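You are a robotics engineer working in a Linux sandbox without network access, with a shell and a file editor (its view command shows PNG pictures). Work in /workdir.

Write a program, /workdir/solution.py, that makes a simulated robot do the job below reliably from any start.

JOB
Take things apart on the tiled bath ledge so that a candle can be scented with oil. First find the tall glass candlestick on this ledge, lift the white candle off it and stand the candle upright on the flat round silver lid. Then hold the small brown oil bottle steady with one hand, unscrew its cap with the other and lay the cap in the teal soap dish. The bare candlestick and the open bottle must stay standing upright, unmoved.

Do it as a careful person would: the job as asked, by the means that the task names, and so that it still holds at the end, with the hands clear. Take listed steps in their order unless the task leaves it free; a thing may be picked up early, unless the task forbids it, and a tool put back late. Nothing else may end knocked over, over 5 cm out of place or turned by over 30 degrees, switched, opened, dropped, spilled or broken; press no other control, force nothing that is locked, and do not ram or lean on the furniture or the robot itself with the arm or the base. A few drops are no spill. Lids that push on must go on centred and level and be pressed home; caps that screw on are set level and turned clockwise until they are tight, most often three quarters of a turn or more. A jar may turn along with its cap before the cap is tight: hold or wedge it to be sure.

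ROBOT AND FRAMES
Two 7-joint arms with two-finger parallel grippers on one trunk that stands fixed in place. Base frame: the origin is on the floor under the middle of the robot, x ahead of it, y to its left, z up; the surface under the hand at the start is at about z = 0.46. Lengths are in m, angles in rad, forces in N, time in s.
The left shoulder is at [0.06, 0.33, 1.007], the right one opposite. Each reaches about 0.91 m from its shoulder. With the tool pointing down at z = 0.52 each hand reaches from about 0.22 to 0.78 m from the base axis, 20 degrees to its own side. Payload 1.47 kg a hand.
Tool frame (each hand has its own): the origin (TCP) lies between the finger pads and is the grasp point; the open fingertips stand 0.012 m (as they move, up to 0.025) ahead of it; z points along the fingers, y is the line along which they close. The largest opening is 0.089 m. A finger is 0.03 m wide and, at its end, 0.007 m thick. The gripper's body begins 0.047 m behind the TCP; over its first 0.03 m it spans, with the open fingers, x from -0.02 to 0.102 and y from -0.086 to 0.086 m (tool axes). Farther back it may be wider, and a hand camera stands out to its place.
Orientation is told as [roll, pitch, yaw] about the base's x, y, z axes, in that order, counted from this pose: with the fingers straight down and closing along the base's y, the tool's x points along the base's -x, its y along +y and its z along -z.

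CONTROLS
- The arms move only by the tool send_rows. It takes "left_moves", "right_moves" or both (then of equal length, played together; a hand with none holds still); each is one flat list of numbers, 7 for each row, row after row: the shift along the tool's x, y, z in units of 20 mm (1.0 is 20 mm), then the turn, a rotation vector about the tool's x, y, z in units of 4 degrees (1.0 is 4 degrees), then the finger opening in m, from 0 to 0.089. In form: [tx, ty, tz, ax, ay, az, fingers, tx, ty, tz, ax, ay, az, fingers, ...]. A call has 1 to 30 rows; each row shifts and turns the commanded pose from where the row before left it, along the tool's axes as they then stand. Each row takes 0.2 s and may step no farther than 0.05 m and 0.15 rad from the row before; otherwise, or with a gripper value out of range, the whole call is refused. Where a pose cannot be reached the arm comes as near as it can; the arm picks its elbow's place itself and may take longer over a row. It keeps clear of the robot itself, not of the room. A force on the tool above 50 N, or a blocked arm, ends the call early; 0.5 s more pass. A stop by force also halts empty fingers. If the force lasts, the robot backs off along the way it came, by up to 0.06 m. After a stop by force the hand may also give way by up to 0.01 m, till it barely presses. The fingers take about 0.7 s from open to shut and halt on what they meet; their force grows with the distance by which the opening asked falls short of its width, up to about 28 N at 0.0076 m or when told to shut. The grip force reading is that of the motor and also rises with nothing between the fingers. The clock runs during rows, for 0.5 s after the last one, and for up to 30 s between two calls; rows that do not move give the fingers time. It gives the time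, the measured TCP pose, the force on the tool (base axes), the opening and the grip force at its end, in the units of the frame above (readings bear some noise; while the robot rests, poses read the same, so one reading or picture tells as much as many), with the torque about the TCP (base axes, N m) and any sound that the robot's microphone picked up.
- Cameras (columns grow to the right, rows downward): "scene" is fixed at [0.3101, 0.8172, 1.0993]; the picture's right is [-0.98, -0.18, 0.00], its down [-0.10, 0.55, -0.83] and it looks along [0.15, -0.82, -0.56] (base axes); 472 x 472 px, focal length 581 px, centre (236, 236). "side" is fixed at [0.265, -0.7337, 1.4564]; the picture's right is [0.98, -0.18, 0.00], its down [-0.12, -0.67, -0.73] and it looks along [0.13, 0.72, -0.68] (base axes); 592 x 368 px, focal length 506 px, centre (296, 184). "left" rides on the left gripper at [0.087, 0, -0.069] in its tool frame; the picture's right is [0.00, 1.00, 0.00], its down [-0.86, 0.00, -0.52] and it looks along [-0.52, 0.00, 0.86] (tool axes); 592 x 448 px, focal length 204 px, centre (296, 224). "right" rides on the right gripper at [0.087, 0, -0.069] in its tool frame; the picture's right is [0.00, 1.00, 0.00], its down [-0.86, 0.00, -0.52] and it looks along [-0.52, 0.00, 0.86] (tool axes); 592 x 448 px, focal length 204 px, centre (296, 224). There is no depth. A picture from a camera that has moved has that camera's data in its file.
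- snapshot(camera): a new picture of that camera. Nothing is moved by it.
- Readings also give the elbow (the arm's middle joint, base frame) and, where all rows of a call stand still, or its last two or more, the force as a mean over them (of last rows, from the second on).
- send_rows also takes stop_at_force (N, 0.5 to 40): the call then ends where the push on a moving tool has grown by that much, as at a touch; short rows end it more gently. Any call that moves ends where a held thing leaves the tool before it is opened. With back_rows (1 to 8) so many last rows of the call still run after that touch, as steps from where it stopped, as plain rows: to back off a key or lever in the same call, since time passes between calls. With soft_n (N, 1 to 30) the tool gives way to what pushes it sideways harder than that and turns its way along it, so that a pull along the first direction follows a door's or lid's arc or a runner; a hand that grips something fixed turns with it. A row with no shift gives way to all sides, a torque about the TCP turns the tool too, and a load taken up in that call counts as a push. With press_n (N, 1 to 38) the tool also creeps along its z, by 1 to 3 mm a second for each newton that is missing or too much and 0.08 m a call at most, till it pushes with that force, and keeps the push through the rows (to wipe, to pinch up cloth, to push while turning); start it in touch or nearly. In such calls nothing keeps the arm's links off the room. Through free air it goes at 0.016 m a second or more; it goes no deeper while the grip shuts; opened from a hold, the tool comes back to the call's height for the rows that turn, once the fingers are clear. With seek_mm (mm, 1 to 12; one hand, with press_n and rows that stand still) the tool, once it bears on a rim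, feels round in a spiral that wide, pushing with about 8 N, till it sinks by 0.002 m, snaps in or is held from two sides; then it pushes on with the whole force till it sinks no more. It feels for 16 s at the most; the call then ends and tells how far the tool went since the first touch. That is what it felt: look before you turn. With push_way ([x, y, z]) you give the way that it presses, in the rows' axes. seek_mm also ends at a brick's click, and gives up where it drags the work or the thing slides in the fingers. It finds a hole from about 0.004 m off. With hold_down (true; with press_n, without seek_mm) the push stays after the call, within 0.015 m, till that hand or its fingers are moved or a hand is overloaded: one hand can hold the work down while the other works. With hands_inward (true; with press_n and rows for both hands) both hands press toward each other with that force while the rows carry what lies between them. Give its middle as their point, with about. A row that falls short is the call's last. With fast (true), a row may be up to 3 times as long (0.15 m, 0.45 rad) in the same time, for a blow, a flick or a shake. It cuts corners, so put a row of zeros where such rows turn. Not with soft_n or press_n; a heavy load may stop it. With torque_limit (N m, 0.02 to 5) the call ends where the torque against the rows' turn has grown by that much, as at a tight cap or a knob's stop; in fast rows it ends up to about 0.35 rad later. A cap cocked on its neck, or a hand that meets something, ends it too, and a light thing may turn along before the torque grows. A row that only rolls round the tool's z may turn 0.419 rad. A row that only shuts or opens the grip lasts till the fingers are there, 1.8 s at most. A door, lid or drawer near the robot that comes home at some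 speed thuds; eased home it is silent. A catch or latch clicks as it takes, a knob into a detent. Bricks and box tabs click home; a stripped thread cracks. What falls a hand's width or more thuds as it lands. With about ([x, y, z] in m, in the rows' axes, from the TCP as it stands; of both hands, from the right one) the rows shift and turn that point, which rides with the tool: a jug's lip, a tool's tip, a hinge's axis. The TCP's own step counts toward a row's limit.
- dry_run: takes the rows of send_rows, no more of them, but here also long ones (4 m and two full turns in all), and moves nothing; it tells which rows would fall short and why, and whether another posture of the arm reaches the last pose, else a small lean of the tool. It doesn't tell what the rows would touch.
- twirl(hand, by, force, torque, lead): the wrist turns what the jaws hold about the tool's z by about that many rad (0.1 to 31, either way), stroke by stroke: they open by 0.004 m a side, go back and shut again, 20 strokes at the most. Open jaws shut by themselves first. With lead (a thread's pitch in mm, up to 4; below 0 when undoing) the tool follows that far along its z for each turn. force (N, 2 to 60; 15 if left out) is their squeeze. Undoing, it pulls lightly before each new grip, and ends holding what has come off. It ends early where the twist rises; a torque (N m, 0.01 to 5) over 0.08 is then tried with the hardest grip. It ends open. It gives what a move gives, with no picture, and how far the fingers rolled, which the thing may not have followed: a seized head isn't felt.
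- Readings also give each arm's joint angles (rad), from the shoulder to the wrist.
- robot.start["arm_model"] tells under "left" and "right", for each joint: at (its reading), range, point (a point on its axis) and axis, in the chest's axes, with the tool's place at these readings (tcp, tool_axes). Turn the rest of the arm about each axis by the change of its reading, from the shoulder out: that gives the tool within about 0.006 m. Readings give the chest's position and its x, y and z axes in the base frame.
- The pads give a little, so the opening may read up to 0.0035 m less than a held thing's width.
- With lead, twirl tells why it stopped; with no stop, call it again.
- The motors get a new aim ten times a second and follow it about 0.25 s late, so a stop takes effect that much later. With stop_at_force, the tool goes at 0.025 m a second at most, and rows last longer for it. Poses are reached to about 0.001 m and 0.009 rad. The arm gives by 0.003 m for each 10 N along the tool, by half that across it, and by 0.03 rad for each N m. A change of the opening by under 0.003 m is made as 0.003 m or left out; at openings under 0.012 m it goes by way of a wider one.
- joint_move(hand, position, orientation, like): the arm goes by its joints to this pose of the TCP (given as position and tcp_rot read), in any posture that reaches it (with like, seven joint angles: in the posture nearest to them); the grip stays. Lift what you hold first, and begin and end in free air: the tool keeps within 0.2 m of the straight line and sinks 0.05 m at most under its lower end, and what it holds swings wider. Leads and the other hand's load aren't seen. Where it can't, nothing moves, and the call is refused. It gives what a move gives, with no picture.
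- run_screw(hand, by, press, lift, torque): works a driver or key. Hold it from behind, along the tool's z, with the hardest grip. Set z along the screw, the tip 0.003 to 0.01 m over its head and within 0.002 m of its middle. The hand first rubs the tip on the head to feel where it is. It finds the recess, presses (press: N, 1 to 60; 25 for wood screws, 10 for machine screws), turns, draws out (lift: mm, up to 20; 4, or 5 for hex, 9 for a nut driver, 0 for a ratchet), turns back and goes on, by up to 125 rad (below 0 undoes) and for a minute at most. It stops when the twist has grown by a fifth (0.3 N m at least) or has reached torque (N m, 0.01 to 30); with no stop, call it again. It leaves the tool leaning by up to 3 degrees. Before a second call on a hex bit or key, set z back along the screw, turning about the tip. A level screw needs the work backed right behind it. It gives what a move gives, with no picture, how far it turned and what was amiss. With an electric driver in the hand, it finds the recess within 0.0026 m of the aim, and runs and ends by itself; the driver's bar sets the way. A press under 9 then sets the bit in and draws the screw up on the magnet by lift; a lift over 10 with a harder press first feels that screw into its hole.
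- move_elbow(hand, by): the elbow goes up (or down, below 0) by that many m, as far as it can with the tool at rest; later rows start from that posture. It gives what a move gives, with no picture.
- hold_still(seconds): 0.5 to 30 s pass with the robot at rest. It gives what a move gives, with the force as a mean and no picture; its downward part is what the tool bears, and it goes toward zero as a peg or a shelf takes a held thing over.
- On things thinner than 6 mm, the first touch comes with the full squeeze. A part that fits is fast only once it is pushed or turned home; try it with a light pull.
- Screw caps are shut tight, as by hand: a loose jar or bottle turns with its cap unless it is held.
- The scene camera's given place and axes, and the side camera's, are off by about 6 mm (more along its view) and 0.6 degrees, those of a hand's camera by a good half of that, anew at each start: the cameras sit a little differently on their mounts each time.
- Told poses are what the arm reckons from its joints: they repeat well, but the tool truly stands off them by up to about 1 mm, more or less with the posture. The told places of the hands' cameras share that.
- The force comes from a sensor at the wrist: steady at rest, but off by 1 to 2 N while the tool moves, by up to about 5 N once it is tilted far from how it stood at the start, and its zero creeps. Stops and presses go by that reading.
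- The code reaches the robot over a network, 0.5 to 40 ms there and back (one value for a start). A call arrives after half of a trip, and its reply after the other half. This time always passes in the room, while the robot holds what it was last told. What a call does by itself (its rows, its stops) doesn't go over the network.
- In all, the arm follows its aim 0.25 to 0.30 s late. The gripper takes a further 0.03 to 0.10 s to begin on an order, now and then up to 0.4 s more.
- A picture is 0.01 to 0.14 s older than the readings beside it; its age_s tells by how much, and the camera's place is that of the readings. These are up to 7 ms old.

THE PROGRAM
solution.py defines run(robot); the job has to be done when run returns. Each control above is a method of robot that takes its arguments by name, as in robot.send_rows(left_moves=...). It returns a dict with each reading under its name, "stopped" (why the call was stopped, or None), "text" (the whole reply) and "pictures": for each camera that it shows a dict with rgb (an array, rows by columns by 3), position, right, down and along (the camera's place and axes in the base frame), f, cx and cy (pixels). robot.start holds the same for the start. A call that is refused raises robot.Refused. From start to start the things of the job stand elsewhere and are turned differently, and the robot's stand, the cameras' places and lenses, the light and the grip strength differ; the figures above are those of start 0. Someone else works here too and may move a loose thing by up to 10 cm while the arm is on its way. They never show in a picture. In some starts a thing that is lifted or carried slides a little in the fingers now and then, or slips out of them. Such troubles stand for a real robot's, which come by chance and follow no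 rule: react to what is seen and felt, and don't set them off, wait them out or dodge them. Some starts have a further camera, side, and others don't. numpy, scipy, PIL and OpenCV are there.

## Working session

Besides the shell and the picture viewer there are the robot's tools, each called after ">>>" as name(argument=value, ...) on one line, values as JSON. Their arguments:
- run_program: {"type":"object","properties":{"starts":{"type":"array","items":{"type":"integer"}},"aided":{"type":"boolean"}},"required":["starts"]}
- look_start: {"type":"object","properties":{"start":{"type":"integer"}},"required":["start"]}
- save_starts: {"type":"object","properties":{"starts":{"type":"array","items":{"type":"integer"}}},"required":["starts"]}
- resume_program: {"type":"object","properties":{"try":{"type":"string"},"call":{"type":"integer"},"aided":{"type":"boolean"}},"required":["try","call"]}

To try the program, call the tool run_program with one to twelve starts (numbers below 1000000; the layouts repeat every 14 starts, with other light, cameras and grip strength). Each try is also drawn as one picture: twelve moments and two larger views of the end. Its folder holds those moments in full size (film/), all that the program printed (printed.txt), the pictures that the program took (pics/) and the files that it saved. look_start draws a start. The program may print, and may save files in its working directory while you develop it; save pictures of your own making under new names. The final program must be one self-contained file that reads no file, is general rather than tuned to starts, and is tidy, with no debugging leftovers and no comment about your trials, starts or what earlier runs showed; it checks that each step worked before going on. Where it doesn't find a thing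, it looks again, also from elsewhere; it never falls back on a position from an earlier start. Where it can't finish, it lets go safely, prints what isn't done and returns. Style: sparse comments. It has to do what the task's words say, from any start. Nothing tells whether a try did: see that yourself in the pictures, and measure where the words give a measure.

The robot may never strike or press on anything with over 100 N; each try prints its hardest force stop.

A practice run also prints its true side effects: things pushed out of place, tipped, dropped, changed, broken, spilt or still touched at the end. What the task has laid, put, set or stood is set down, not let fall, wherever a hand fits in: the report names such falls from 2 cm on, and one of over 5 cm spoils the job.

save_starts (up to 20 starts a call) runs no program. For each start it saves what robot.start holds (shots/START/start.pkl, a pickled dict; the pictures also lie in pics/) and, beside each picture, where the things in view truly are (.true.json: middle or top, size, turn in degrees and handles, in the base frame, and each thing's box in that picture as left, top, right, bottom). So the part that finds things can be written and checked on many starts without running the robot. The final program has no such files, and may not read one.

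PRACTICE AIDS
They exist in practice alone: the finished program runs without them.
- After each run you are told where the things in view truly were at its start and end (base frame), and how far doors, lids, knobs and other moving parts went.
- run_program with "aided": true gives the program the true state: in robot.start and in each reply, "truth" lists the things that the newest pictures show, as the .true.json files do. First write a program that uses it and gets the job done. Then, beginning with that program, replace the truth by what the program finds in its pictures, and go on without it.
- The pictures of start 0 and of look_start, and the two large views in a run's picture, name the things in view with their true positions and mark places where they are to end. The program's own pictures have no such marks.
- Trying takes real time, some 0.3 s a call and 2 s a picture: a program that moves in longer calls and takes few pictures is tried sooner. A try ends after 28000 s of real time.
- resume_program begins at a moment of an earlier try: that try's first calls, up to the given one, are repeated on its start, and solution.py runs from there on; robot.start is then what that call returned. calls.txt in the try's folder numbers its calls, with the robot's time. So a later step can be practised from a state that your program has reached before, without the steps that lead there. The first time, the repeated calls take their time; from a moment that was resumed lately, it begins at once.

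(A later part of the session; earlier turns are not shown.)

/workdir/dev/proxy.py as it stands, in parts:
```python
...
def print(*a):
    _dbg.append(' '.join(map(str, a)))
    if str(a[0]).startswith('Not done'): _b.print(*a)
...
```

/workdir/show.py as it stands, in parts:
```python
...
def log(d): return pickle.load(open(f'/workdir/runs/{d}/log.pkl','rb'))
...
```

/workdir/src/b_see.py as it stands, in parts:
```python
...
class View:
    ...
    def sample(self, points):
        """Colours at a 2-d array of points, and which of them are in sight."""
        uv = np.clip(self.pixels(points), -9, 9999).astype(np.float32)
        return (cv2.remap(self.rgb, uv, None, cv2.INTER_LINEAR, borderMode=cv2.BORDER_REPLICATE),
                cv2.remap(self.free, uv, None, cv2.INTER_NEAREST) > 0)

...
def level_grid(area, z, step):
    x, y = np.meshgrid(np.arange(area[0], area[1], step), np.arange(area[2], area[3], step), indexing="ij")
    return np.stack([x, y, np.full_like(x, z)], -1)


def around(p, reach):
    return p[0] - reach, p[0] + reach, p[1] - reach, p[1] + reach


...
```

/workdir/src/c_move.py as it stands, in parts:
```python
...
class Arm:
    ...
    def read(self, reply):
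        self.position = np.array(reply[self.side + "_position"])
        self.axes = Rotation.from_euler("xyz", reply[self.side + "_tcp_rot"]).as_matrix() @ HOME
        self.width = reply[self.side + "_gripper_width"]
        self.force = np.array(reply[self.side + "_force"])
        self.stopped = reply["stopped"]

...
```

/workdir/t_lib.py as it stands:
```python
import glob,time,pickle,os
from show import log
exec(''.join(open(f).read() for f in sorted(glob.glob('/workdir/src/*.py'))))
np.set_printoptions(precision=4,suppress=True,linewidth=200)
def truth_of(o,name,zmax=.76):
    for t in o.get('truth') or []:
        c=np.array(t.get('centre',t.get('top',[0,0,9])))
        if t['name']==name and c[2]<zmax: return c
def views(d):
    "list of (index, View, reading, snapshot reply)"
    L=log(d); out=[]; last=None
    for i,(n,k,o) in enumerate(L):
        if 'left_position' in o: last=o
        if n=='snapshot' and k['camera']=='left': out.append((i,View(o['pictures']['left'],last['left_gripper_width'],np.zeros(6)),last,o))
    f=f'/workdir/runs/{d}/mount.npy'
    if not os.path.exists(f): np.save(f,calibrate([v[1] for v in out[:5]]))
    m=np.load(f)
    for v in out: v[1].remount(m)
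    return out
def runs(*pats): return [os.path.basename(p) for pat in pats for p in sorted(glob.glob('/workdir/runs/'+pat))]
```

```bash
cd /workdir && cat src/d_job.py
```

```text
# ---------------------------------------------------------------- planning

CANDLE_GRIP, CANDLE_OPENING = 0.040, 0.076
BOTTLE_OPENING, CAP_OPENING = 0.060, 0.036
TRAVEL = 0.78


def candle_grasp(top, azimuth, dip):
    return Pose(top + UP * (CANDLE_GRIP - CANDLE_H), azimuth, dip)


def bottle_grasp(top, azimuth):
    return Pose(at_height(top, LEDGE + 0.034), azimuth, 16).back(0.014)


def cap_grasp(top, azimuth, dip):
    return Pose(top + UP * (0.016 * abs(np.cos(np.radians(dip))) - 0.003), azimuth, dip).back(0.013)


@lru_cache
def gap_between_hands(turn, dip):
    """Gap between the hand on the bottle and the hand on its cap, turned so far against it."""
    top = UP * CAP_TOP
    holding, turning = bottle_grasp(top, 0), cap_grasp(top, turn, dip)
    points = (turning.position + hand_points(CAP_OPENING) @ turning.axes.T - holding.position) @ holding.axes
    points = points[points[:, 0] > 0.05]
    return min(box_gap(*np.maximum(box[:, 0] - points, points - box[:, 1]).T).min() for box in hand_boxes(0.032)[8:])


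class Room:
    """Where the things were last seen: the middles of their tops, and the vanity's corner."""

    def __init__(self):
        self.stick = self.candle = self.lid = self.bottle = self.dish = None
        self.dish_azimuth = self.vanity = None

    def cylinders(self):
        return {"stick": [(STICK_R, LEDGE, LEDGE + 0.025), (0.024, LEDGE, STICK_TOP),
                          (STICK_R, STICK_TOP - 0.025, STICK_TOP)],
                "candle": [(CANDLE_R, self.candle[2] - CANDLE_H, self.candle[2] + 0.007)],
                "lid": [(LID_R, LEDGE, LID_TOP)],
                "bottle": [(BOTTLE_R, LEDGE, CAP_TOP)],
                "dish": [(0.06, LEDGE, DISH_RIM)]}

    def clearance(self, poses, opening, but=()):
        """Least gap between a hand at these poses and the things around it."""
        points = np.concatenate([p.position + hand_points(opening) @ p.axes.T for p in poses])
        z = points[:, 2]
        corner, edges = self.vanity
        side, front = -edges @ (points - corner).T
        gaps = [box_gap(side, front, z - VANITY_TOP, VANITY_TOP - VANITY_SLAB - z),
                box_gap(side + VANITY_INSET, front + VANITY_INSET, z - VANITY_TOP)]
        for name, parts in self.cylinders().items():
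            if name not in but:
                distance = apart(points, getattr(self, name))
                gaps += [box_gap(distance - radius, low - z, z - high) for radius, low, high in parts]
        return min(gap.min() for gap in gaps)

    def merit(self, arm, poses, opening, but=()):
        """Above zero where the arm reaches the poses and touches nothing; more for more room."""
        spare = min(arm.spare_reach(p) for p in poses)
        if spare < 0.009:
            return -1.0
        gap = self.clearance(poses, opening, but)
        return gap if gap <= 0 else min(gap, 0.025) + 0.2 * min(gap, 0.06) + 0.25 * min(spare, 0.04)


def best(options, feasible, what):
    """The best rated of (merit, bias, choice) options that is feasible."""
    ranked = sorted((o for o in options if o[0] > 0), key=lambda o: -o[0] - o[1])
    for _, _, choice in ranked[:25]:
        if feasible(choice):
            print("plan", what, _, choice)
            return choice
    raise Trouble(f"found no clear way to {what}")


# ---------------------------------------------------------------- the job

SURVEY = [pose(0.56, 0.20, 0.86, -135, 90), pose(0.60, 0.02, 1.00, -100, 70), pose(0.44, 0.24, 1.00, -15, 50),
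          pose(0.47, 0.03, 0.94, 5, 55), pose(0.62, 0.12, 0.84, -40, 90)]
LEFT_POSTURE = [0.25, 0.3, 0.0, 2.0, 0.0, 0.85, -2.1]
REST, REST_POSTURE = pose(0.52, 0.34, 0.84, -10, 90), [0.5, 0.3, -0.6, 2.2, 0.3, 0.9, -0.3]
RIGHT_POSTURE = [0.45, 0.2, 0.1, 2.2, -2.85, 0.9, 2.85]
DISCS = {"candle": (CANDLE_R, looks_like_candle), "lid": (LID_R, looks_like_lid), "bottle": (CAP_R, looks_like_cap)}


class Job:
    def __init__(self, robot):
        self.left, self.right = Arm(robot, "left"), Arm(robot, "right")
        self.room = Room()
        self.mount = np.zeros(6)
        self.held = None

    def look(self):
        left, held = self.left, []
        if self.held == "candle":
            rim = CANDLE_R * np.array([heading(a) for a in range(0, 360, 20)])
            held = [np.concatenate([rim + UP * (CANDLE_H - CANDLE_GRIP), rim - UP * CANDLE_GRIP]) @ left.axes]
        return View(left.picture(), left.width, self.mount, held)

    def travel(self, p, height=TRAVEL, stride=0.04):
        self.left.move(self.left.pose.lifted(height), p.lifted(height), p, stride=stride)

    def survey(self):
        room = self.room
        self.right.move(self.right.pose.lifted(1.0), pose(0.52, -0.40, 1.05, -180, 90))
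        self.left.move(self.left.pose.lifted(0.9))
        self.left.swing(SURVEY[0], LEFT_POSTURE)
        views = [self.look()]
        for p in SURVEY[1:]:
            self.left.move(p)
            views.append(self.look())
        self.mount = calibrate(views)
        room.candle = room.stick = find_disc(views, STICK_TOP + CANDLE_H, *DISCS["candle"])
        room.lid = find_disc(views, LID_TOP, *DISCS["lid"])
        room.bottle = find_disc(views, CAP_TOP, *DISCS["bottle"])
        room.dish, room.dish_azimuth = find_dish(views)
        room.vanity = find_vanity(views)

    def find(self, name, views, within):
        """Notes where the views show a thing near its last place, and tells whether they do."""
        room = self.room
        before = getattr(room, name)
        if name == "dish":
            found, room.dish_azimuth = find_dish(views, before, within) or (None, room.dish_azimuth)
        else:
            found = find_disc(views, before[2], *DISCS[name], before, within)
        print("find", name, len(views), before, found)
        if found is not None:
            setattr(room, name, found)
            if name == "candle" and found[2] > STICK_TOP:
                room.stick = found
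        return found is not None

    def still_there(self, name, within=0.012):
        return self.find(name, [self.look()], within)

    def views_of(self, place):
        dip = self.left.pose.dip if self.held else 70
        views = []
        for azimuth in (-55, -25, 5):
            self.travel(Pose(place, azimuth, dip).back(0.24).lifted(0.84))
            views.append(self.look())
        return views

    def search(self, name):
        if not self.find(name, self.views_of(getattr(self.room, name)), 0.2):
            raise Trouble(f"lost sight of the {name}")

    def stand_by(self):
        """Takes the left arm to its rest, in the posture that leaves its wrist the most room."""
        self.left.move(self.left.pose.lifted(0.82))
        self.left.glide(self.left.pose._replace(position=REST.position))
        self.left.swing(REST, REST_POSTURE)

    def carry(self, *poses, stride=0.025):
        self.left.move(*poses, stride=stride)

    def set_down(self, p, opening):
        left = self.left
        if left.glide(p.moved(0.014 * UP), stride=0.004, stop_at_force=4):
            left.glide(p.moved(-0.02 * UP), stride=0.0012, stop_at_force=3)
        print("touch", left.stopped and left.stopped[:16], left.position - p.position, left.force)
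        left.grip(opening)
        self.held = None

    # ------------------------------------------------------------ candle

    def lid_options(self, dip):
        for azimuth in range(-70, 31, 5):
            p = Pose(self.room.lid + UP * CANDLE_GRIP, azimuth, dip)
            peek = p.moved(0.03 * UP - np.interp(dip, [30, 50], [0.115, 0.08]) * heading(azimuth))
            merit = self.room.merit(self.left, [p, p.back(0.09), p.moved(0.03 * UP), peek], CANDLE_OPENING,
                                    ("lid", "candle"))
            yield merit, -0.00005 * abs(azimuth + 20), (peek, p)

    def plan_candle(self):
        options = []
        for dip in range(30, 66, 5):
            at_lid, _, to_lid = max(self.lid_options(dip), key=lambda o: o[0] + o[1])
            for azimuth in range(-110, 21, 5):
                p = candle_grasp(self.room.candle, azimuth, dip)
                here = self.room.merit(self.left, [p, p.back(0.05), p.moved(0.015 * UP)], CANDLE_OPENING,
                                       ("candle", "stick"))
                bias = 0.1 * (here + at_lid) - 0.0001 * abs(dip - 48) - 0.00004 * abs(azimuth + 40)
                options.append((min(here, at_lid), bias, (p, to_lid)))

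        def feasible(choice):
            p, (peek, on_lid) = choice
            return self.left.can_follow(p.back(0.11).lifted(TRAVEL), p.back(0.11), p, p.moved(0.015 * UP),
                                        p.back(0.08).lifted(0.72), peek.lifted(0.72), peek, on_lid)

        return best(options, feasible, "the candle")[0]

    def take_candle(self):
        left, room = self.left, self.room
        left.opening = CANDLE_OPENING
        for _ in range(4):
            p = self.plan_candle()
            self.travel(p.back(0.11))
            for standoff in (0.055, 0.0, None):
                if not self.still_there("candle"):
                    break
                if standoff is None:
                    print("candle width", left.grip(0))
                    self.held = "candle"
                    self.carry(left.pose.moved(0.015 * UP), stride=0.008)
                    self.carry(left.pose.back(0.08))
                    return
                p = candle_grasp(room.candle, p.azimuth, p.dip)
                left.move(p.back(standoff), stride=0.015)
            left.move(p.back(0.11), stride=0.02)
            self.search("candle")
        raise Trouble("could not take hold of the candle")

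    def set_candle(self):
        left, room = self.left, self.room
        for _ in range(4):
            peek, p = best(self.lid_options(left.pose.dip), lambda c: left.can_follow(c[0].lifted(0.72), *c), "the lid")
            self.carry(left.pose.lifted(0.72), peek.lifted(0.72), peek.lifted(0.6).moved(-0.04 * heading(p.azimuth)))
            if self.still_there("lid"):
                self.carry(peek)
                if self.still_there("lid"):
                    p = p._replace(position=room.lid + UP * CANDLE_GRIP)
                    self.carry(p.moved(0.03 * UP))
                    self.set_down(p, CANDLE_OPENING)
                    left.move(p.back(0.09), stride=0.015)
                    room.candle = room.lid + UP * CANDLE_H
                    self.still_there("candle")
                    self.still_there("lid")
                    return
            self.search("lid")
        raise Trouble("could not get the candle over the lid")

    # ------------------------------------------------------------ bottle

    def plan_bottle(self):
        """The right hand's grasp, and the left hand's dip and the azimuths between which it turns the cap."""
        room, options = self.room, []
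        turning = {(azimuth, dip): room.merit(self.left, [p, p.back(0.05)], CAP_OPENING, ("bottle",))
                   for azimuth, dip in product(range(-70, 131, 5), (90, 100, 110))
                   for p in [cap_grasp(room.bottle, azimuth, dip)]}
        for azimuth in range(-10, 61, 5):
            p = bottle_grasp(room.bottle, azimuth)
            way_in = [p] + [p.back(0.06).moved(h * UP) for h in np.arange(0, 0.2, 0.03)]
            holding = room.merit(self.right, way_in, BOTTLE_OPENING, ("bottle",))
            for dip, stroke, middle in product((90, 100, 110), (60, 40, 30), range(-40, 51, 5)):
                turns = range(middle - stroke // 2, middle + stroke // 2 + 1, 5)
                between = min(gap_between_hands(turn, dip) for turn in turns)
                merits = [holding, min(turning.get((azimuth + turn, dip), -1) for turn in turns),
                          4 * (between - 0.005)]
                bias = (0.1 * np.minimum(merits, 0.04).sum() + 0.0002 * stroke - 0.0003 * (dip - 90)
                        - 0.0002 * abs(azimuth - 25) - 0.00002 * abs(middle))
                options.append((min(*merits, 0.03), bias, (azimuth, dip, azimuth + turns[0], azimuth + turns[-1])))

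        @lru_cache
        def can_hold(azimuth):
            p = bottle_grasp(room.bottle, azimuth)
            return self.right.can_follow(p.back(0.06).lifted(0.76), p.back(0.06), p)

        def feasible(choice):
            azimuth, dip, first, last = choice
            p = cap_grasp(room.bottle, first, dip)
            return can_hold(azimuth) and self.left.can_follow(p.back(0.1), p, cap_grasp(room.bottle, last, dip))

        return best(options, feasible, "the bottle")

    def hold_bottle(self):
        left, right, room = self.left, self.right, self.room
        self.stand_by()
        right.move(pose(0.52, -0.15, 1.0, -180, 90))
        right.swing(pose(0.55, -0.03, 1.0, 25, -10), RIGHT_POSTURE)
        right.opening = BOTTLE_OPENING
        for _ in range(4):
            aside = Pose(at_height(room.bottle, 0.74) + 0.16 * heading(100), 0, 90)
            left.move(aside)
            if self.still_there("bottle"):
                azimuth, *self.stroke = self.plan_bottle()
                ready = bottle_grasp(room.bottle, azimuth).back(0.06)
                right.move(ready.lifted(0.76), ready, stride=0.03)
                left.move(Pose(at_height(room.bottle, 0.68) + 0.04 * heading(azimuth + 30), azimuth + 15, 90))
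                if self.still_there("bottle"):
                    right.move(bottle_grasp(room.bottle, azimuth), stride=0.012)
                    if abs(right.grip(0) - 2 * BOTTLE_R) < 0.004:
                        return
                    right.grip(BOTTLE_OPENING)
                    right.move(ready, stride=0.015)
                left.move(aside)
                right.move(ready.lifted(0.76), pose(0.55, -0.03, 1.0, 25, -10))
            self.search("bottle")
        raise Trouble("could not take hold of the bottle")

    def open_bottle(self):
        left, room = self.left, self.room
        dip, first, last = self.stroke
        left.opening = CAP_OPENING
        p = cap_grasp(room.bottle, first, dip)
        left.move(p.back(0.1), p.back(0.045), stride=0.02)
        self.still_there("bottle", 0.006)
        left.move(cap_grasp(room.bottle, first, dip), stride=0.01, stop_at_force=8)
        turned = 0
        while turned < 900:
            arc = [cap_grasp(room.bottle + UP * 0.003 * min(turned + a - first, 330) / 360, a, dip)
                   for a in range(first, last + 1, 5)]
            left.move(*[p._replace(position=at_height(p.position, arc[0].position[2]))
                        for p in arc[::-1] if p.azimuth <= left.pose.azimuth])
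            print("cap width", left.grip(0), left.force)
            left.move(*arc[1:], loaded=True)
            turned += last - first
            forces = [left.force[2]]
            for lift in (0.0015, 0.004):
                left.move(arc[-1].moved(lift * UP), loaded=True)
                forces.append(left.rest()[2])
            print("pull", turned, forces, left.force, left.width)
            if forces[2] - forces[1] > -1.2 and left.glide(arc[-1].moved(0.035 * UP), stride=0.004, loaded=True,
                                                           stop_at_force=4):
                self.held = "cap"
                self.look()
                return
            left.move(arc[-1], loaded=True)
            left.grip(CAP_OPENING)
        raise Trouble("the cap did not come off")

    def free_bottle(self):
        right = self.right
        right.grip(BOTTLE_OPENING)
        right.move(right.pose.back(0.06), stride=0.015)

    def lay_cap(self):
        left, room = self.left, self.room
        self.free_bottle()
        for _ in range(4):
            options = []
            for dip, azimuth in product((left.pose.dip, 90, 80, 70, 60), range(-40, 141, 15)):
                p = cap_grasp(room.dish + UP * CAP_H, azimuth, dip)
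                merit = room.merit(left, [p, p.moved(0.05 * UP), p.moved(0.12 * UP)], CAP_OPENING, ("dish",))
                options.append((merit, -0.0004 * abs(dip - left.pose.dip) - 0.00002 * abs(azimuth - left.pose.azimuth), p))
            p = best(options, lambda p: left.can_follow(left.pose.lifted(0.62), p.lifted(0.62), p), "the dish")
            self.carry(left.pose.lifted(0.62), p.lifted(0.62))
            if self.still_there("dish"):
                p = cap_grasp(room.dish + UP * CAP_H, p.azimuth, p.dip)
                self.carry(p.moved(0.04 * UP))
                if self.still_there("dish"):
                    self.set_down(p, CAP_OPENING)
                    left.move(left.pose.lifted(0.62), stride=0.02)
                    self.look()
                    return
            self.search("dish")
        raise Trouble("could not get the cap over the dish")

    def clear_hands(self):
        self.left.move(self.left.pose.lifted(TRAVEL), pose(0.50, 0.36, 0.84, -20, 90))
        self.right.move(self.right.pose.lifted(0.80))
        self.look()


def run(robot):
    job = Job(robot)
    try:
        job.survey()
        job.take_candle()
        job.set_candle()
        job.hold_bottle()
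        job.open_bottle()
        job.lay_cap()
        job.clear_hands()
    except (Trouble, robot.Refused) as trouble:
        print("Not done:", trouble)
```

```bash
cd /workdir && ls runs | tail -40; cat t_plan.py; ls; ls runs/012_start100
```

```text
002_start0
003_start0
004_start6
005_start5
005_start6
006_start7
007_start7
008_start12
008_start13
008_start2
008_start9
009_start7
010_start0
010_start1
010_start2
010_start3
010_start4
010_start5
010_start6
010_start8
011_start17
011_start19
011_start20
011_start23
011_start25
011_start26
012_start100
012_start101
012_start102
012_start103
012_start104
012_start105
012_start106
012_start107
012_start108
012_start109
012_start110
012_start111
import glob,time,kin,lib
exec(''.join(open(f).read() for f in sorted(glob.glob('src/*.py'))))
class R:
    Refused=ValueError
    def dry_run(s,**k): return {'text':''}
def job(s):
    r=R(); r.start=lib.load(s); j=Job(r); t=kin.things(s); m=j.room
    m.candle=m.stick=at_height(t['candle'],.69); m.lid=at_height(t['lid'],LID_TOP); m.bottle=at_height(t['bottle'],CAP_TOP); m.dish=at_height(t['dish'],DISH_FLOOR); m.dish_azimuth=t['dyaw']
    m.vanity=(at_height(m.lid+[kin.c45*(.11-.305),kin.c45*(-.305-.11),0],.8),np.array([heading(-135),heading(-45)]))
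    return j
if __name__=='__main__':
  for dip in(90,100,110): print(dip,[(a,round(gap_between_hands(a,dip)*1e3)) for a in range(0,91,10)])
  for s in range(14):
    j=job(s); t0=time.time(); j.plan_candle(); t1=time.time(); j.room.candle=j.room.lid+UP*CANDLE_H; az,dip,a,b=j.plan_bottle(); t2=time.time()
    print(s,'  gap',round(j.room.clearance([cap_grasp(j.room.bottle,x,dip) for x in range(a,b+1,5)],CAP_OPENING,('bottle',)),4),'t %.1f %.1f'%(t1-t0,t2-t1))
cal.py
dev
e1.py
e2.py
e3.py
kin.py
lib.py
m_left.png
m_right.png
m_scene.png
mk.sh
o.png
pics
runs
shots
show.py
solution.py
src
start0
t1.py
t_hands.py
t_lib.py
t_plan.py
t_see.py
truth_tab.py
calls.txt
dbg.txt
film
film.png
log.pkl
mount.npy
pics
printed.txt
solution.py
```

View /workdir/start0/pics/000_scene.png

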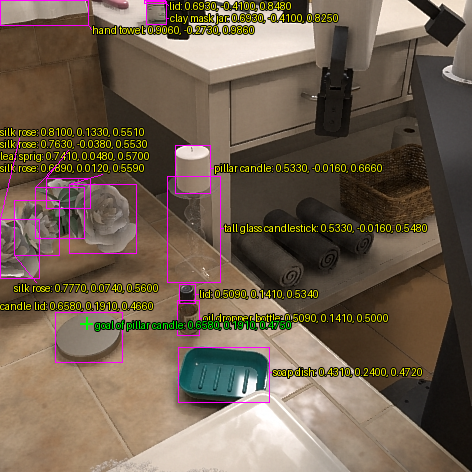

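```bash
cd /workdir && python3 show.py "sheet('012_start100',None,5,.55)"; cat runs/012_start100/dbg.txt; python3 show.py "table('012_start100',0,70)"
```

```text
plan the candle 0.003693814093401049 (Pose(position=array([ 0.6507, -0.1543,  0.675 ]), azimuth=-90, dip=35), (Pose(position=array([0.5985, 0.2005, 0.542 ]), azimuth=-25, dip=35), Pose(position=array([0.6948, 0.1556, 0.512 ]), azimuth=-25, dip=35)))
find candle 1 [ 0.6507 -0.1543  0.695 ] [ 0.6505 -0.1546  0.695 ]
find candle 1 [ 0.6505 -0.1546  0.695 ] [ 0.6502 -0.1542  0.695 ]
find candle 1 [ 0.6502 -0.1542  0.695 ] [ 0.6506 -0.1535  0.695 ]
candle width 0.0508
plan the lid -0.00025 (Pose(position=array([0.5985, 0.2005, 0.542 ]), azimuth=-25, dip=np.float64(35.0)), Pose(position=array([0.6948, 0.1556, 0.512 ]), azimuth=-25, dip=np.float64(35.0)))
find lid 1 [0.6948 0.1556 0.472 ] [0.6951 0.1556 0.472 ]
find lid 1 [0.6951 0.1556 0.472 ] [0.6953 0.1553 0.472 ]
touch stopped in row 1 [-0.0001 -0.0002  0.0001] [-0.2 -0.7  0.2]
find candle 1 [0.6953 0.1553 0.532 ] [0.6965 0.1548 0.532 ]
find lid 1 [0.6953 0.1553 0.472 ] [0.6948 0.1553 0.472 ]
find bottle 1 [0.5463 0.1059 0.543 ] [0.546  0.1072 0.543 ]
plan the bottle 0.022918972608369472 (25, 90, -5, 55)
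find bottle 1 [0.546  0.1072 0.543 ] [0.5461 0.1061 0.543 ]
find bottle 1 [0.5461 0.1061 0.543 ] [0.5459 0.1052 0.543 ]
cap width 0.0237 [0.3 0.4 0.6]
pull 60 [np.float64(0.3), np.float64(-1.8), np.float64(-4.9)] [ 1.7  0.6 -4.9] 0.0237
cap width 0.0237 [-0.3 -1.   0.1]
pull 120 [np.float64(0.3), np.float64(-1.8), np.float64(-4.7)] [ 1.2  1.  -4.7] 0.0237
cap width 0.0232 [-0.3 -0.9 -0.2]
pull 180 [np.float64(0.2), np.float64(-2.1), np.float64(-5.0)] [ 1.4  0.4 -5. ] 0.0232
cap width 0.0237 [ 0.6  0.5 -0.1]
pull 240 [np.float64(3.1), np.float64(-1.7), np.float64(-4.6)] [ 0.9  1.  -4.6] 0.0237
cap width 0.0237 [ 0.4 -0.9  0.3]
pull 300 [np.float64(0.1), np.float64(0.1), np.float64(0.4)] [0.1 0.1 0.4] 0.0237
plan the dish -0.0001 Pose(position=array([0.574, 0.256, 0.496]), azimuth=50, dip=np.float64(90.0))
find dish 1 [0.574 0.256 0.468] [0.572 0.254 0.468]
find dish 1 [0.572 0.254 0.468] None
find dish 3 [0.572 0.254 0.468] [0.574 0.256 0.468]
plan the dish -0.0 Pose(position=array([0.574, 0.256, 0.496]), azimuth=5, dip=np.float64(90.0))
find dish 1 [0.574 0.256 0.468] [0.572 0.256 0.468]
find dish 1 [0.572 0.256 0.468] None
find dish 3 [0.572 0.256 0.468] [0.574 0.256 0.468]
plan the dish -0.0 Pose(position=array([0.574, 0.256, 0.496]), azimuth=5, dip=np.float64(90.0))
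find dish 1 [0.574 0.256 0.468] [0.572 0.256 0.468]
find dish 1 [0.572 0.256 0.468] None
find dish 3 [0.572 0.256 0.468] [0.574 0.256 0.468]
plan the dish -0.0 Pose(position=array([0.574, 0.256, 0.496]), azimuth=5, dip=np.float64(90.0))
find dish 1 [0.574 0.256 0.468] [0.572 0.256 0.468]
find dish 1 [0.572 0.256 0.468] [0.572 0.256 0.468]
touch stopped in row 1 [ 0.0006 -0.0001 -0.0013] [ 0.5 -0.2 -0.2]
0 star l 0.0 [0.3295, 0.2123, 0.8075] w 0.0888 0.0 F [0.0, 0.0, 0.0] q [0.8, -0.3, -0.4, 2.9, -0.2, 0.6, -2.6] 
1 send r 3.8 [0.5191, -0.4004, 1.0503] w 0.0888 0.0 F [-0.4, 0.2, 0.0] q [-1.5, 0.9, 1.9, 1.8, -0.8, 1.7, -2.7] 
2 send l 5.0 [0.3292, 0.2122, 0.8998] w 0.0888 0.1 F [0.1, -0.2, 0.4] q [0.8, -0.6, -0.4, 2.7, -0.2, 1.0, -2.5] 
3 join l 6.8 [0.5603, 0.1996, 0.8595] w 0.0888 0.1 F [-0.1, -0.2, 0.6] q [0.2, 0.3, 0.0, 2.0, -0.0, 0.9, -2.1] 
4 hold l 7.9 [0.5599, 0.1997, 0.8597] w 0.0888 0.0 F [-0.2, -0.4, 0.5] q [0.2, 0.3, 0.0, 2.0, -0.0, 0.9, -2.1] 
5 snap left
6 send l 9.9 [0.6003, 0.0212, 0.9999] w 0.0888 0.1 F [-0.2, 0.3, 0.4] q [0.3, 0.4, 0.1, 1.4, 0.3, 1.2, -1.4] 
7 hold l 10.9 [0.6004, 0.0207, 1.0006] w 0.0888 0.1 F [-0.4, 0.3, 0.7] q [0.3, 0.4, 0.1, 1.4, 0.3, 1.2, -1.4] 
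8 snap left
9 send l 14.4 [0.4389, 0.2399, 0.9995] w 0.0888 0.1 F [-0.3, -0.7, 0.1] q [0.0, -0.7, 0.3, 2.9, 0.5, 0.3, -0.4] 
10 hold l 15.4 [0.4391, 0.2398, 0.9996] w 0.0888 0.0 F [-0.2, -0.6, 0.1] q [0.0, -0.7, 0.3, 2.9, 0.5, 0.3, -0.4] 
11 snap left
12 send l 17.4 [0.4708, 0.0289, 0.9394] w 0.0888 0.1 F [-0.1, -0.8, 0.2] q [-0.8, -0.6, 1.5, 2.4, 0.3, 0.4, 0.7] 
13 hold l 18.4 [0.4707, 0.0301, 0.9394] w 0.0888 0.1 F [0.4, -0.7, 0.1] q [-0.8, -0.6, 1.5, 2.4, 0.3, 0.4, 0.7] 
14 snap left
15 send l 20.7 [0.6197, 0.1192, 0.8398] w 0.0888 0.0 F [-0.2, -0.7, 0.3] q [-2.2, -0.7, 2.4, 1.6, 0.5, 1.0, -0.7] 
16 hold l 21.8 [0.6195, 0.1196, 0.8399] w 0.0888 0.1 F [-0.2, -0.1, 0.4] q [-2.2, -0.7, 2.4, 1.6, 0.5, 1.0, -0.7] 
17 snap left
19 send l 29.7 [0.6508, -0.0632, 0.737] w 0.076 0.1 F [-1.0, 0.2, 0.3] q [-2.4, -1.1, 2.6, 1.3, 1.7, 1.2, -2.2] 
20 hold l 30.7 [0.6509, -0.0632, 0.7376] w 0.076 0.0 F [-0.7, -0.1, 0.3] q [-2.4, -1.1, 2.6, 1.3, 1.7, 1.2, -2.2] 
21 snap left
22 send l 32.1 [0.6509, -0.1096, 0.7068] w 0.076 0.1 F [-0.8, -0.3, 0.6] q [-2.4, -1.3, 2.6, 1.2, 1.8, 1.1, -2.1] 
23 hold l 33.1 [0.6507, -0.1095, 0.7065] w 0.076 0.0 F [-0.6, -0.2, 0.4] q [-2.4, -1.3, 2.6, 1.2, 1.8, 1.1, -2.1] 
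24 snap left
25 send l 34.5 [0.6497, -0.1545, 0.6748] w 0.076 0.0 F [-0.8, -0.2, 0.4] q [-2.4, -1.4, 2.6, 0.9, 1.8, 1.1, -2.1] 
26 hold l 35.5 [0.6496, -0.1544, 0.6751] w 0.076 0.1 F [-0.8, -0.2, 0.3] q [-2.4, -1.4, 2.6, 0.9, 1.8, 1.1, -2.1] 
27 snap left
28 send l 37.3 [0.65, -0.1544, 0.6755] w 0.0508 26.0 F [-1.3, 0.2, 0.8] q [-2.4, -1.4, 2.6, 0.9, 1.8, 1.1, -2.1] 
29 send l 38.2 [0.6498, -0.1542, 0.6896] w 0.0508 25.6 F [-0.9, -0.2, -0.8] q [-2.4, -1.4, 2.6, 1.0, 1.8, 1.1, -2.0] 
30 send l 39.7 [0.6504, -0.0885, 0.7358] w 0.0508 25.8 F [-0.3, -0.3, -1.1] q [-2.4, -1.2, 2.6, 1.3, 1.8, 1.2, -2.1] 
32 send l 44.1 [0.5627, 0.217, 0.5998] w 0.0508 26.1 F [-0.1, -0.4, -1.2] q [-2.4, -1.1, 2.6, 2.2, 2.9, 1.1, -2.6] 
33 hold l 45.2 [0.5627, 0.217, 0.6002] w 0.0508 25.7 F [-0.3, -0.5, -1.3] q [-2.4, -1.1, 2.6, 2.2, 2.9, 1.1, -2.6] 
34 snap left
35 send l 46.4 [0.5985, 0.2003, 0.5412] w 0.0508 26.4 F [0.0, -1.0, -1.8] q [-2.4, -1.3, 2.7, 1.9, 3.0, 1.0, -2.6] 
36 hold l 47.4 [0.5984, 0.2006, 0.5414] w 0.0508 26.0 F [-0.2, -0.6, -1.5] q [-2.4, -1.3, 2.7, 1.9, 3.0, 1.0, -2.6] 
37 snap left
38 send l 49.0 [0.6948, 0.1558, 0.5412] w 0.0508 25.5 F [-0.1, -0.6, -1.0] q [-2.4, -1.4, 2.6, 1.5, 2.9, 0.7, -2.4] 
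39 send l 50.5 [0.6962, 0.1549, 0.5263] w 0.0508 25.9 F [-0.4, -0.3, -1.3] q [-2.4, -1.5, 2.6, 1.4, 2.9, 0.7, -2.5] 
40 send l 53.9 [0.6952, 0.1551, 0.5121] w 0.0508 25.8 F [-0.2, -0.7, 0.2] q [-2.5, -1.5, 2.6, 1.4, 3.0, 0.7, -2.5] stopped in row 15 (left hand): the force on the to
41 send l 54.9 [0.6951, 0.1552, 0.512] w 0.0756 0.1 F [-0.3, -0.5, 0.1] q [-2.5, -1.5, 2.6, 1.4, 3.0, 0.7, -2.5] 
42 send l 56.7 [0.6287, 0.186, 0.5644] w 0.0756 0.1 F [0.0, -0.8, 0.1] q [-2.4, -1.3, 2.6, 1.9, 3.0, 0.9, -2.5] 
43 hold l 57.7 [0.6285, 0.186, 0.5642] w 0.0756 0.0 F [-0.2, -0.6, 0.0] q [-2.4, -1.3, 2.6, 1.9, 3.0, 0.9, -2.5] 
44 snap left
45 hold l 58.7 [0.6286, 0.186, 0.5642] w 0.0756 0.0 F [-0.1, -0.6, 0.0] q [-2.4, -1.3, 2.6, 1.9, 3.0, 0.9, -2.5] 
46 snap left
47 send l 60.9 [0.6291, 0.1864, 0.8202] w 0.0756 0.1 F [-0.1, -0.6, 0.4] q [-2.2, -0.5, 2.4, 2.2, 2.5, 0.5, -2.4] 
48 send l 63.2 [0.5211, 0.3402, 0.839] w 0.0756 0.0 F [-0.1, -0.5, 0.2] q [-2.3, -0.1, 2.1, 2.6, 2.2, 0.7, -2.6] 
49 join l 68.0 [0.5203, 0.3403, 0.8403] w 0.0756 0.0 F [0.1, -0.1, 0.2] q [0.5, 0.2, -0.6, 2.2, 0.1, 0.7, -0.3] 
50 send r 70.7 [0.5211, -0.1511, 0.9999] w 0.0888 0.0 F [-0.3, -0.1, -0.1] q [-0.9, 0.7, 1.7, 1.8, -0.7, 1.5, -2.2] 
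51 join r 78.1 [0.5506, -0.0304, 0.9997] w 0.0888 0.0 F [0.0, -0.5, -1.0] q [0.3, 0.1, 0.3, 2.5, -3.0, 1.3, 3.0] 
52 send l 79.7 [0.5185, 0.2628, 0.7391] w 0.0756 0.1 F [0.4, -0.2, 0.0] q [0.6, 0.4, -0.4, 2.3, 0.4, 0.5, -0.1] 
53 hold l 80.8 [0.5183, 0.2632, 0.7392] w 0.0756 0.1 F [0.1, -0.3, 0.1] q [0.6, 0.4, -0.4, 2.3, 0.4, 0.5, -0.1] 
54 snap left
57 send r 85.8 [0.4794, 0.0777, 0.515] w 0.0601 0.0 F [-0.4, -0.4, -0.7] q [0.7, 1.5, 0.2, 1.7, -2.8, 1.4, 2.9] 
58 send l 87.8 [0.5688, 0.1395, 0.6802] w 0.0756 0.0 F [0.2, -0.1, 0.1] q [0.8, 0.8, -0.4, 1.9, 0.6, 0.6, 0.7] 
59 hold l 88.8 [0.5689, 0.1399, 0.6804] w 0.0756 0.0 F [0.1, 0.0, 0.3] q [0.8, 0.8, -0.4, 1.9, 0.6, 0.6, 0.7] 
60 snap left
61 send r 90.4 [0.5334, 0.0996, 0.498] w 0.0601 0.1 F [-0.6, 0.0, -0.5] q [0.6, 1.6, 0.2, 1.4, -2.9, 1.2, 2.9] 
62 send r 91.7 [0.5337, 0.0997, 0.4985] w 0.0312 27.7 F [-0.1, -0.6, -0.5] q [0.6, 1.6, 0.2, 1.4, -2.9, 1.2, 2.9] 
63 send l 94.3 [0.5465, 0.1063, 0.5968] w 0.0356 0.1 F [0.1, -0.4, 0.2] q [0.7, 1.0, -0.2, 1.8, 0.4, 0.4, 0.0] 
64 hold l 95.3 [0.5461, 0.1072, 0.5971] w 0.0356 0.0 F [0.1, -0.4, 0.0] q [0.7, 1.0, -0.2, 1.8, 0.4, 0.4, 0.0] 
65 snap left
66 send l 97.7 [0.5466, 0.1048, 0.553] w 0.0356 0.0 F [0.2, -0.2, 0.7] q [0.6, 1.1, -0.2, 1.7, 0.5, 0.4, 0.0] 
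67 send l 98.4 [0.5452, 0.1043, 0.5529] w 0.0356 0.0 F [0.1, 0.2, 0.4] q [0.6, 1.1, -0.2, 1.8, 0.5, 0.3, 0.0] 
68 send l 99.4 [0.5453, 0.1044, 0.5531] w 0.0237 28.2 F [0.3, 0.4, 0.6] q [0.6, 1.1, -0.2, 1.8, 0.5, 0.3, 0.0] 
69 send l 102.3 [0.5452, 0.1046, 0.5537] w 0.0237 28.4 F [0.4, 0.0, 0.3] q [0.8, 1.1, -0.3, 1.7, 0.8, 0.4, 0.9] 
70 send l 103.1 [0.5451, 0.1048, 0.5542] w 0.0237 28.6 F [0.8, 0.1, -1.6] q [0.8, 1.1, -0.3, 1.7, 0.8, 0.4, 0.9] 
```

View /workdir/o.png

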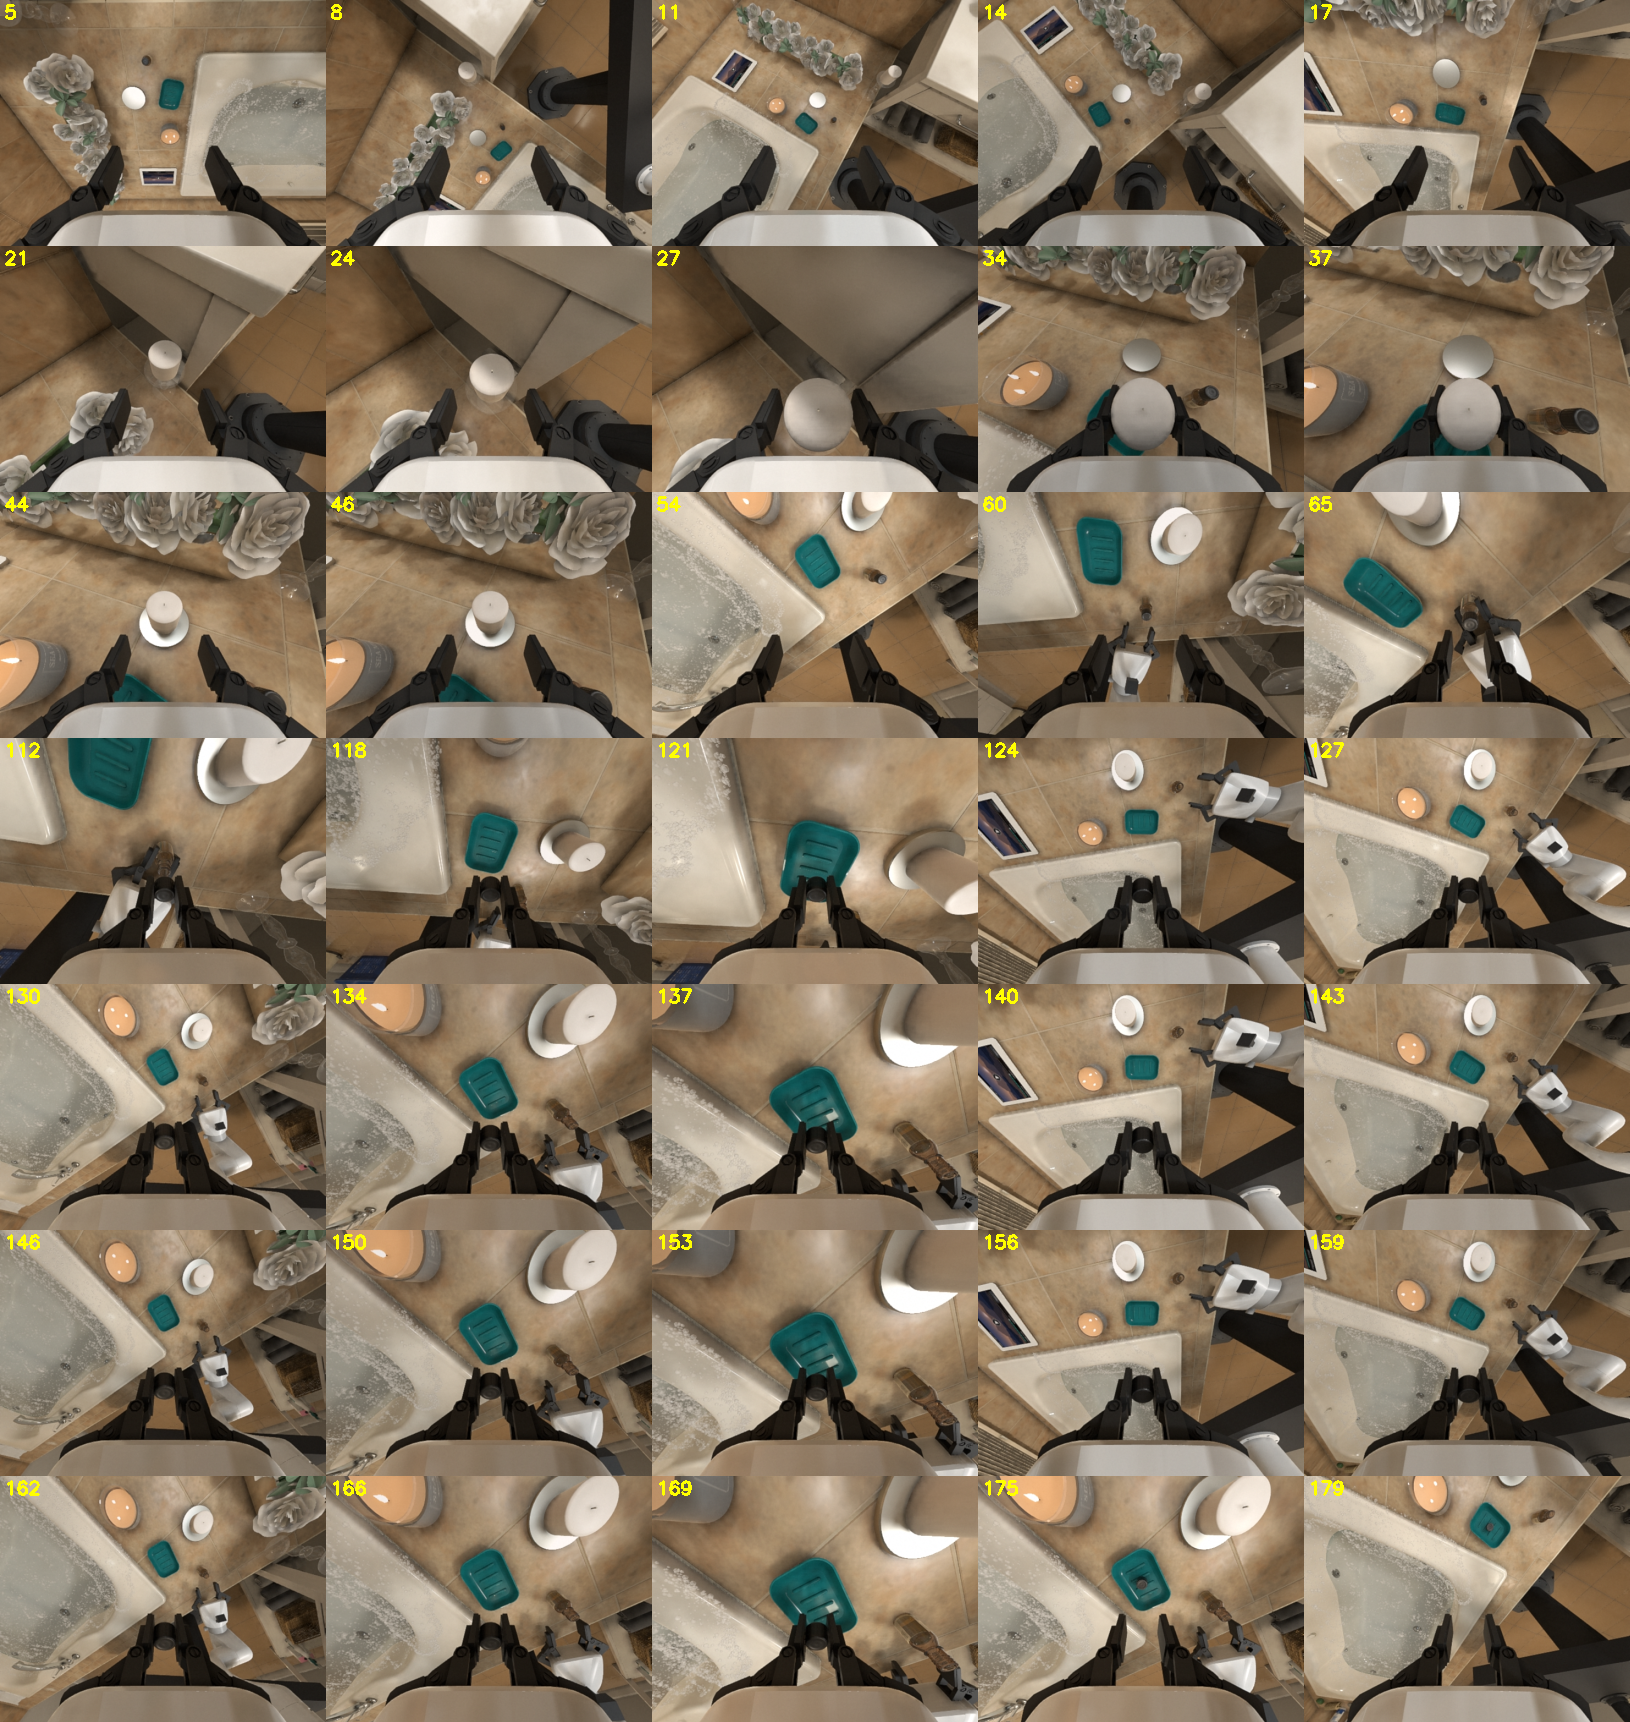

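```bash
cd /workdir && cat > t2.py <<'E'
from t_lib import *
names=set()
for d in runs('012*')[:3]:
    for n,k,o in log(d):
        for t in o.get('truth') or []:
            if t['name'] not in names:
                names.add(t['name']); print({k:v for k,v in t.items() if k not in('box','boxes','in')})
E
python3 t2.py | cut -c1-210 | grep -v rose | head -50
cat > t3.py <<'E'
from t_lib import *
ims=[]
for d in runs('009*','011*','012*'):
    V=views(d); L=log(d)
    if 'touch' not in open(f'runs/{d}/dbg.txt').read().split('\n')[-2]: continue
    for i,v,r,o in V[-2:]:
        c=truth_of(o,'soap dish'); b=truth_of(o,'oil dropper bottle')
        for p,z,R in((c,.478,.07),(b,.515,.05)):
            if p is None: ims.append(np.zeros((140,140,3),np.uint8)); continue
            rgb,seen=v.sample(level_grid(around(p,R),z,R/70)[:140,:140]); ims.append(rgb.astype(np.uint8))
while len(ims)%12: ims.append(ims[0]*0)
cv2.imwrite('o.png',np.vstack([np.hstack(ims[i:i+12]) for i in range(0,len(ims),12)])[...,::-1])
E
python3 t3.py
```

```text
{'name': 'pillar candle', 'centre': [0.648, -0.153, 0.666], 'size': [0.055, 0.055, 0.062], 'yaw': 89.0, 'tilt': 0, 'foot_top_z': [0.635, 0.697]}
{'name': 'candle lid', 'centre': [0.693, 0.156, 0.466], 'size': [0.1, 0.1, 0.012], 'yaw': -45.0, 'tilt': 0, 'foot_top_z': [0.46, 0.472]}
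{'name': 'oil dropper bottle', 'centre': [0.544, 0.106, 0.5], 'size': [0.032, 0.032, 0.08], 'yaw': -45.0, 'tilt': 0, 'foot_top_z': [0.46, 0.54]}
{'name': 'soap on dish', 'top': [0.571, 0.255, 0.47], 'size': [0.091, 0.056], 'yaw': -146.0}
{'name': 'tall glass candlestick', 'centre': [0.648, -0.153, 0.548], 'size': [0.086, 0.086, 0.175], 'yaw': 89.0, 'tilt': 0, 'foot_top_z': [0.46, 0.635]}
{'name': 'leaf sprig', 'centre': [0.776, 0.013, 0.57], 'size': [0.065, 0.072, 0.154], 'yaw': -45.0, 'tilt': 0, 'foot_top_z': [0.493, 0.647]}
{'name': 'lid', 'centre': [0.544, 0.106, 0.534], 'size': [0.024, 0.024, 0.018], 'yaw': -45.0, 'tilt': 0, 'foot_top_z': [0.525, 0.543]}
{'name': 'clay mask jar', 'centre': [0.728, -0.445, 0.825], 'size': [0.064, 0.064, 0.049], 'yaw': -125.0, 'tilt': 0, 'foot_top_z': [0.8, 0.849]}
{'name': 'first table drawer', 'centre': [0.51, -0.485, 0.682], 'handles': [[0.349, -0.325, 0.71]], 'moves': 'slides', 'axis': [-0.71, 0.71, 0.0], 'now': 0.0, 'shut_open': [0.0, 0.34]}
{'name': 'soap dish', 'centre': [0.571, 0.255, 0.472], 'size': [0.125, 0.09, 0.024], 'yaw': -146.0, 'tilt': 0, 'foot_top_z': [0.46, 0.484]}
{'name': 'jar candle', 'centre': [0.705, 0.388, 0.499], 'size': [0.093, 0.093, 0.079], 'yaw': 21.0, 'tilt': 0, 'foot_top_z': [0.46, 0.539]}
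{'name': 'hand towel', 'centre': [0.942, -0.308, 0.986], 'corners': [[1.025, -0.247, 0.836], [1.004, -0.221, 0.989], [0.854, -0.362, 0.831], [0.884, -0.395, 1.087]], 'top_z': 1.149, 'own_corners': [[1.004, -0.2
{'name': 'stylus', 'centre': [0.611, -0.582, 0.805], 'size': [0.127, 0.01, 0.01], 'yaw': -37.0, 'tilt': 0, 'foot_top_z': [0.8, 0.81]}
{'name': 'makeup brush', 'centre': [0.711, -0.548, 0.816], 'size': [0.173, 0.031, 0.031], 'yaw': -41.0, 'tilt': 0, 'foot_top_z': [0.8, 0.831]}
{'name': 'tablet', 'centre': [0.499, -0.739, 0.805], 'size': [0.239, 0.184, 0.009], 'yaw': -137.0, 'tilt': 0, 'foot_top_z': [0.8, 0.809]}Traceback (most recent call last):
  File "/workdir/t3.py", line 5, in <module>
    if 'touch' not in open(f'runs/{d}/dbg.txt').read().split('\n')[-2]: continue
                      ~~~~^^^^^^^^^^^^^^^^^^^^^
FileNotFoundError: [Errno 2] No such file or directory: 'runs/009_start7/dbg.txt'
```

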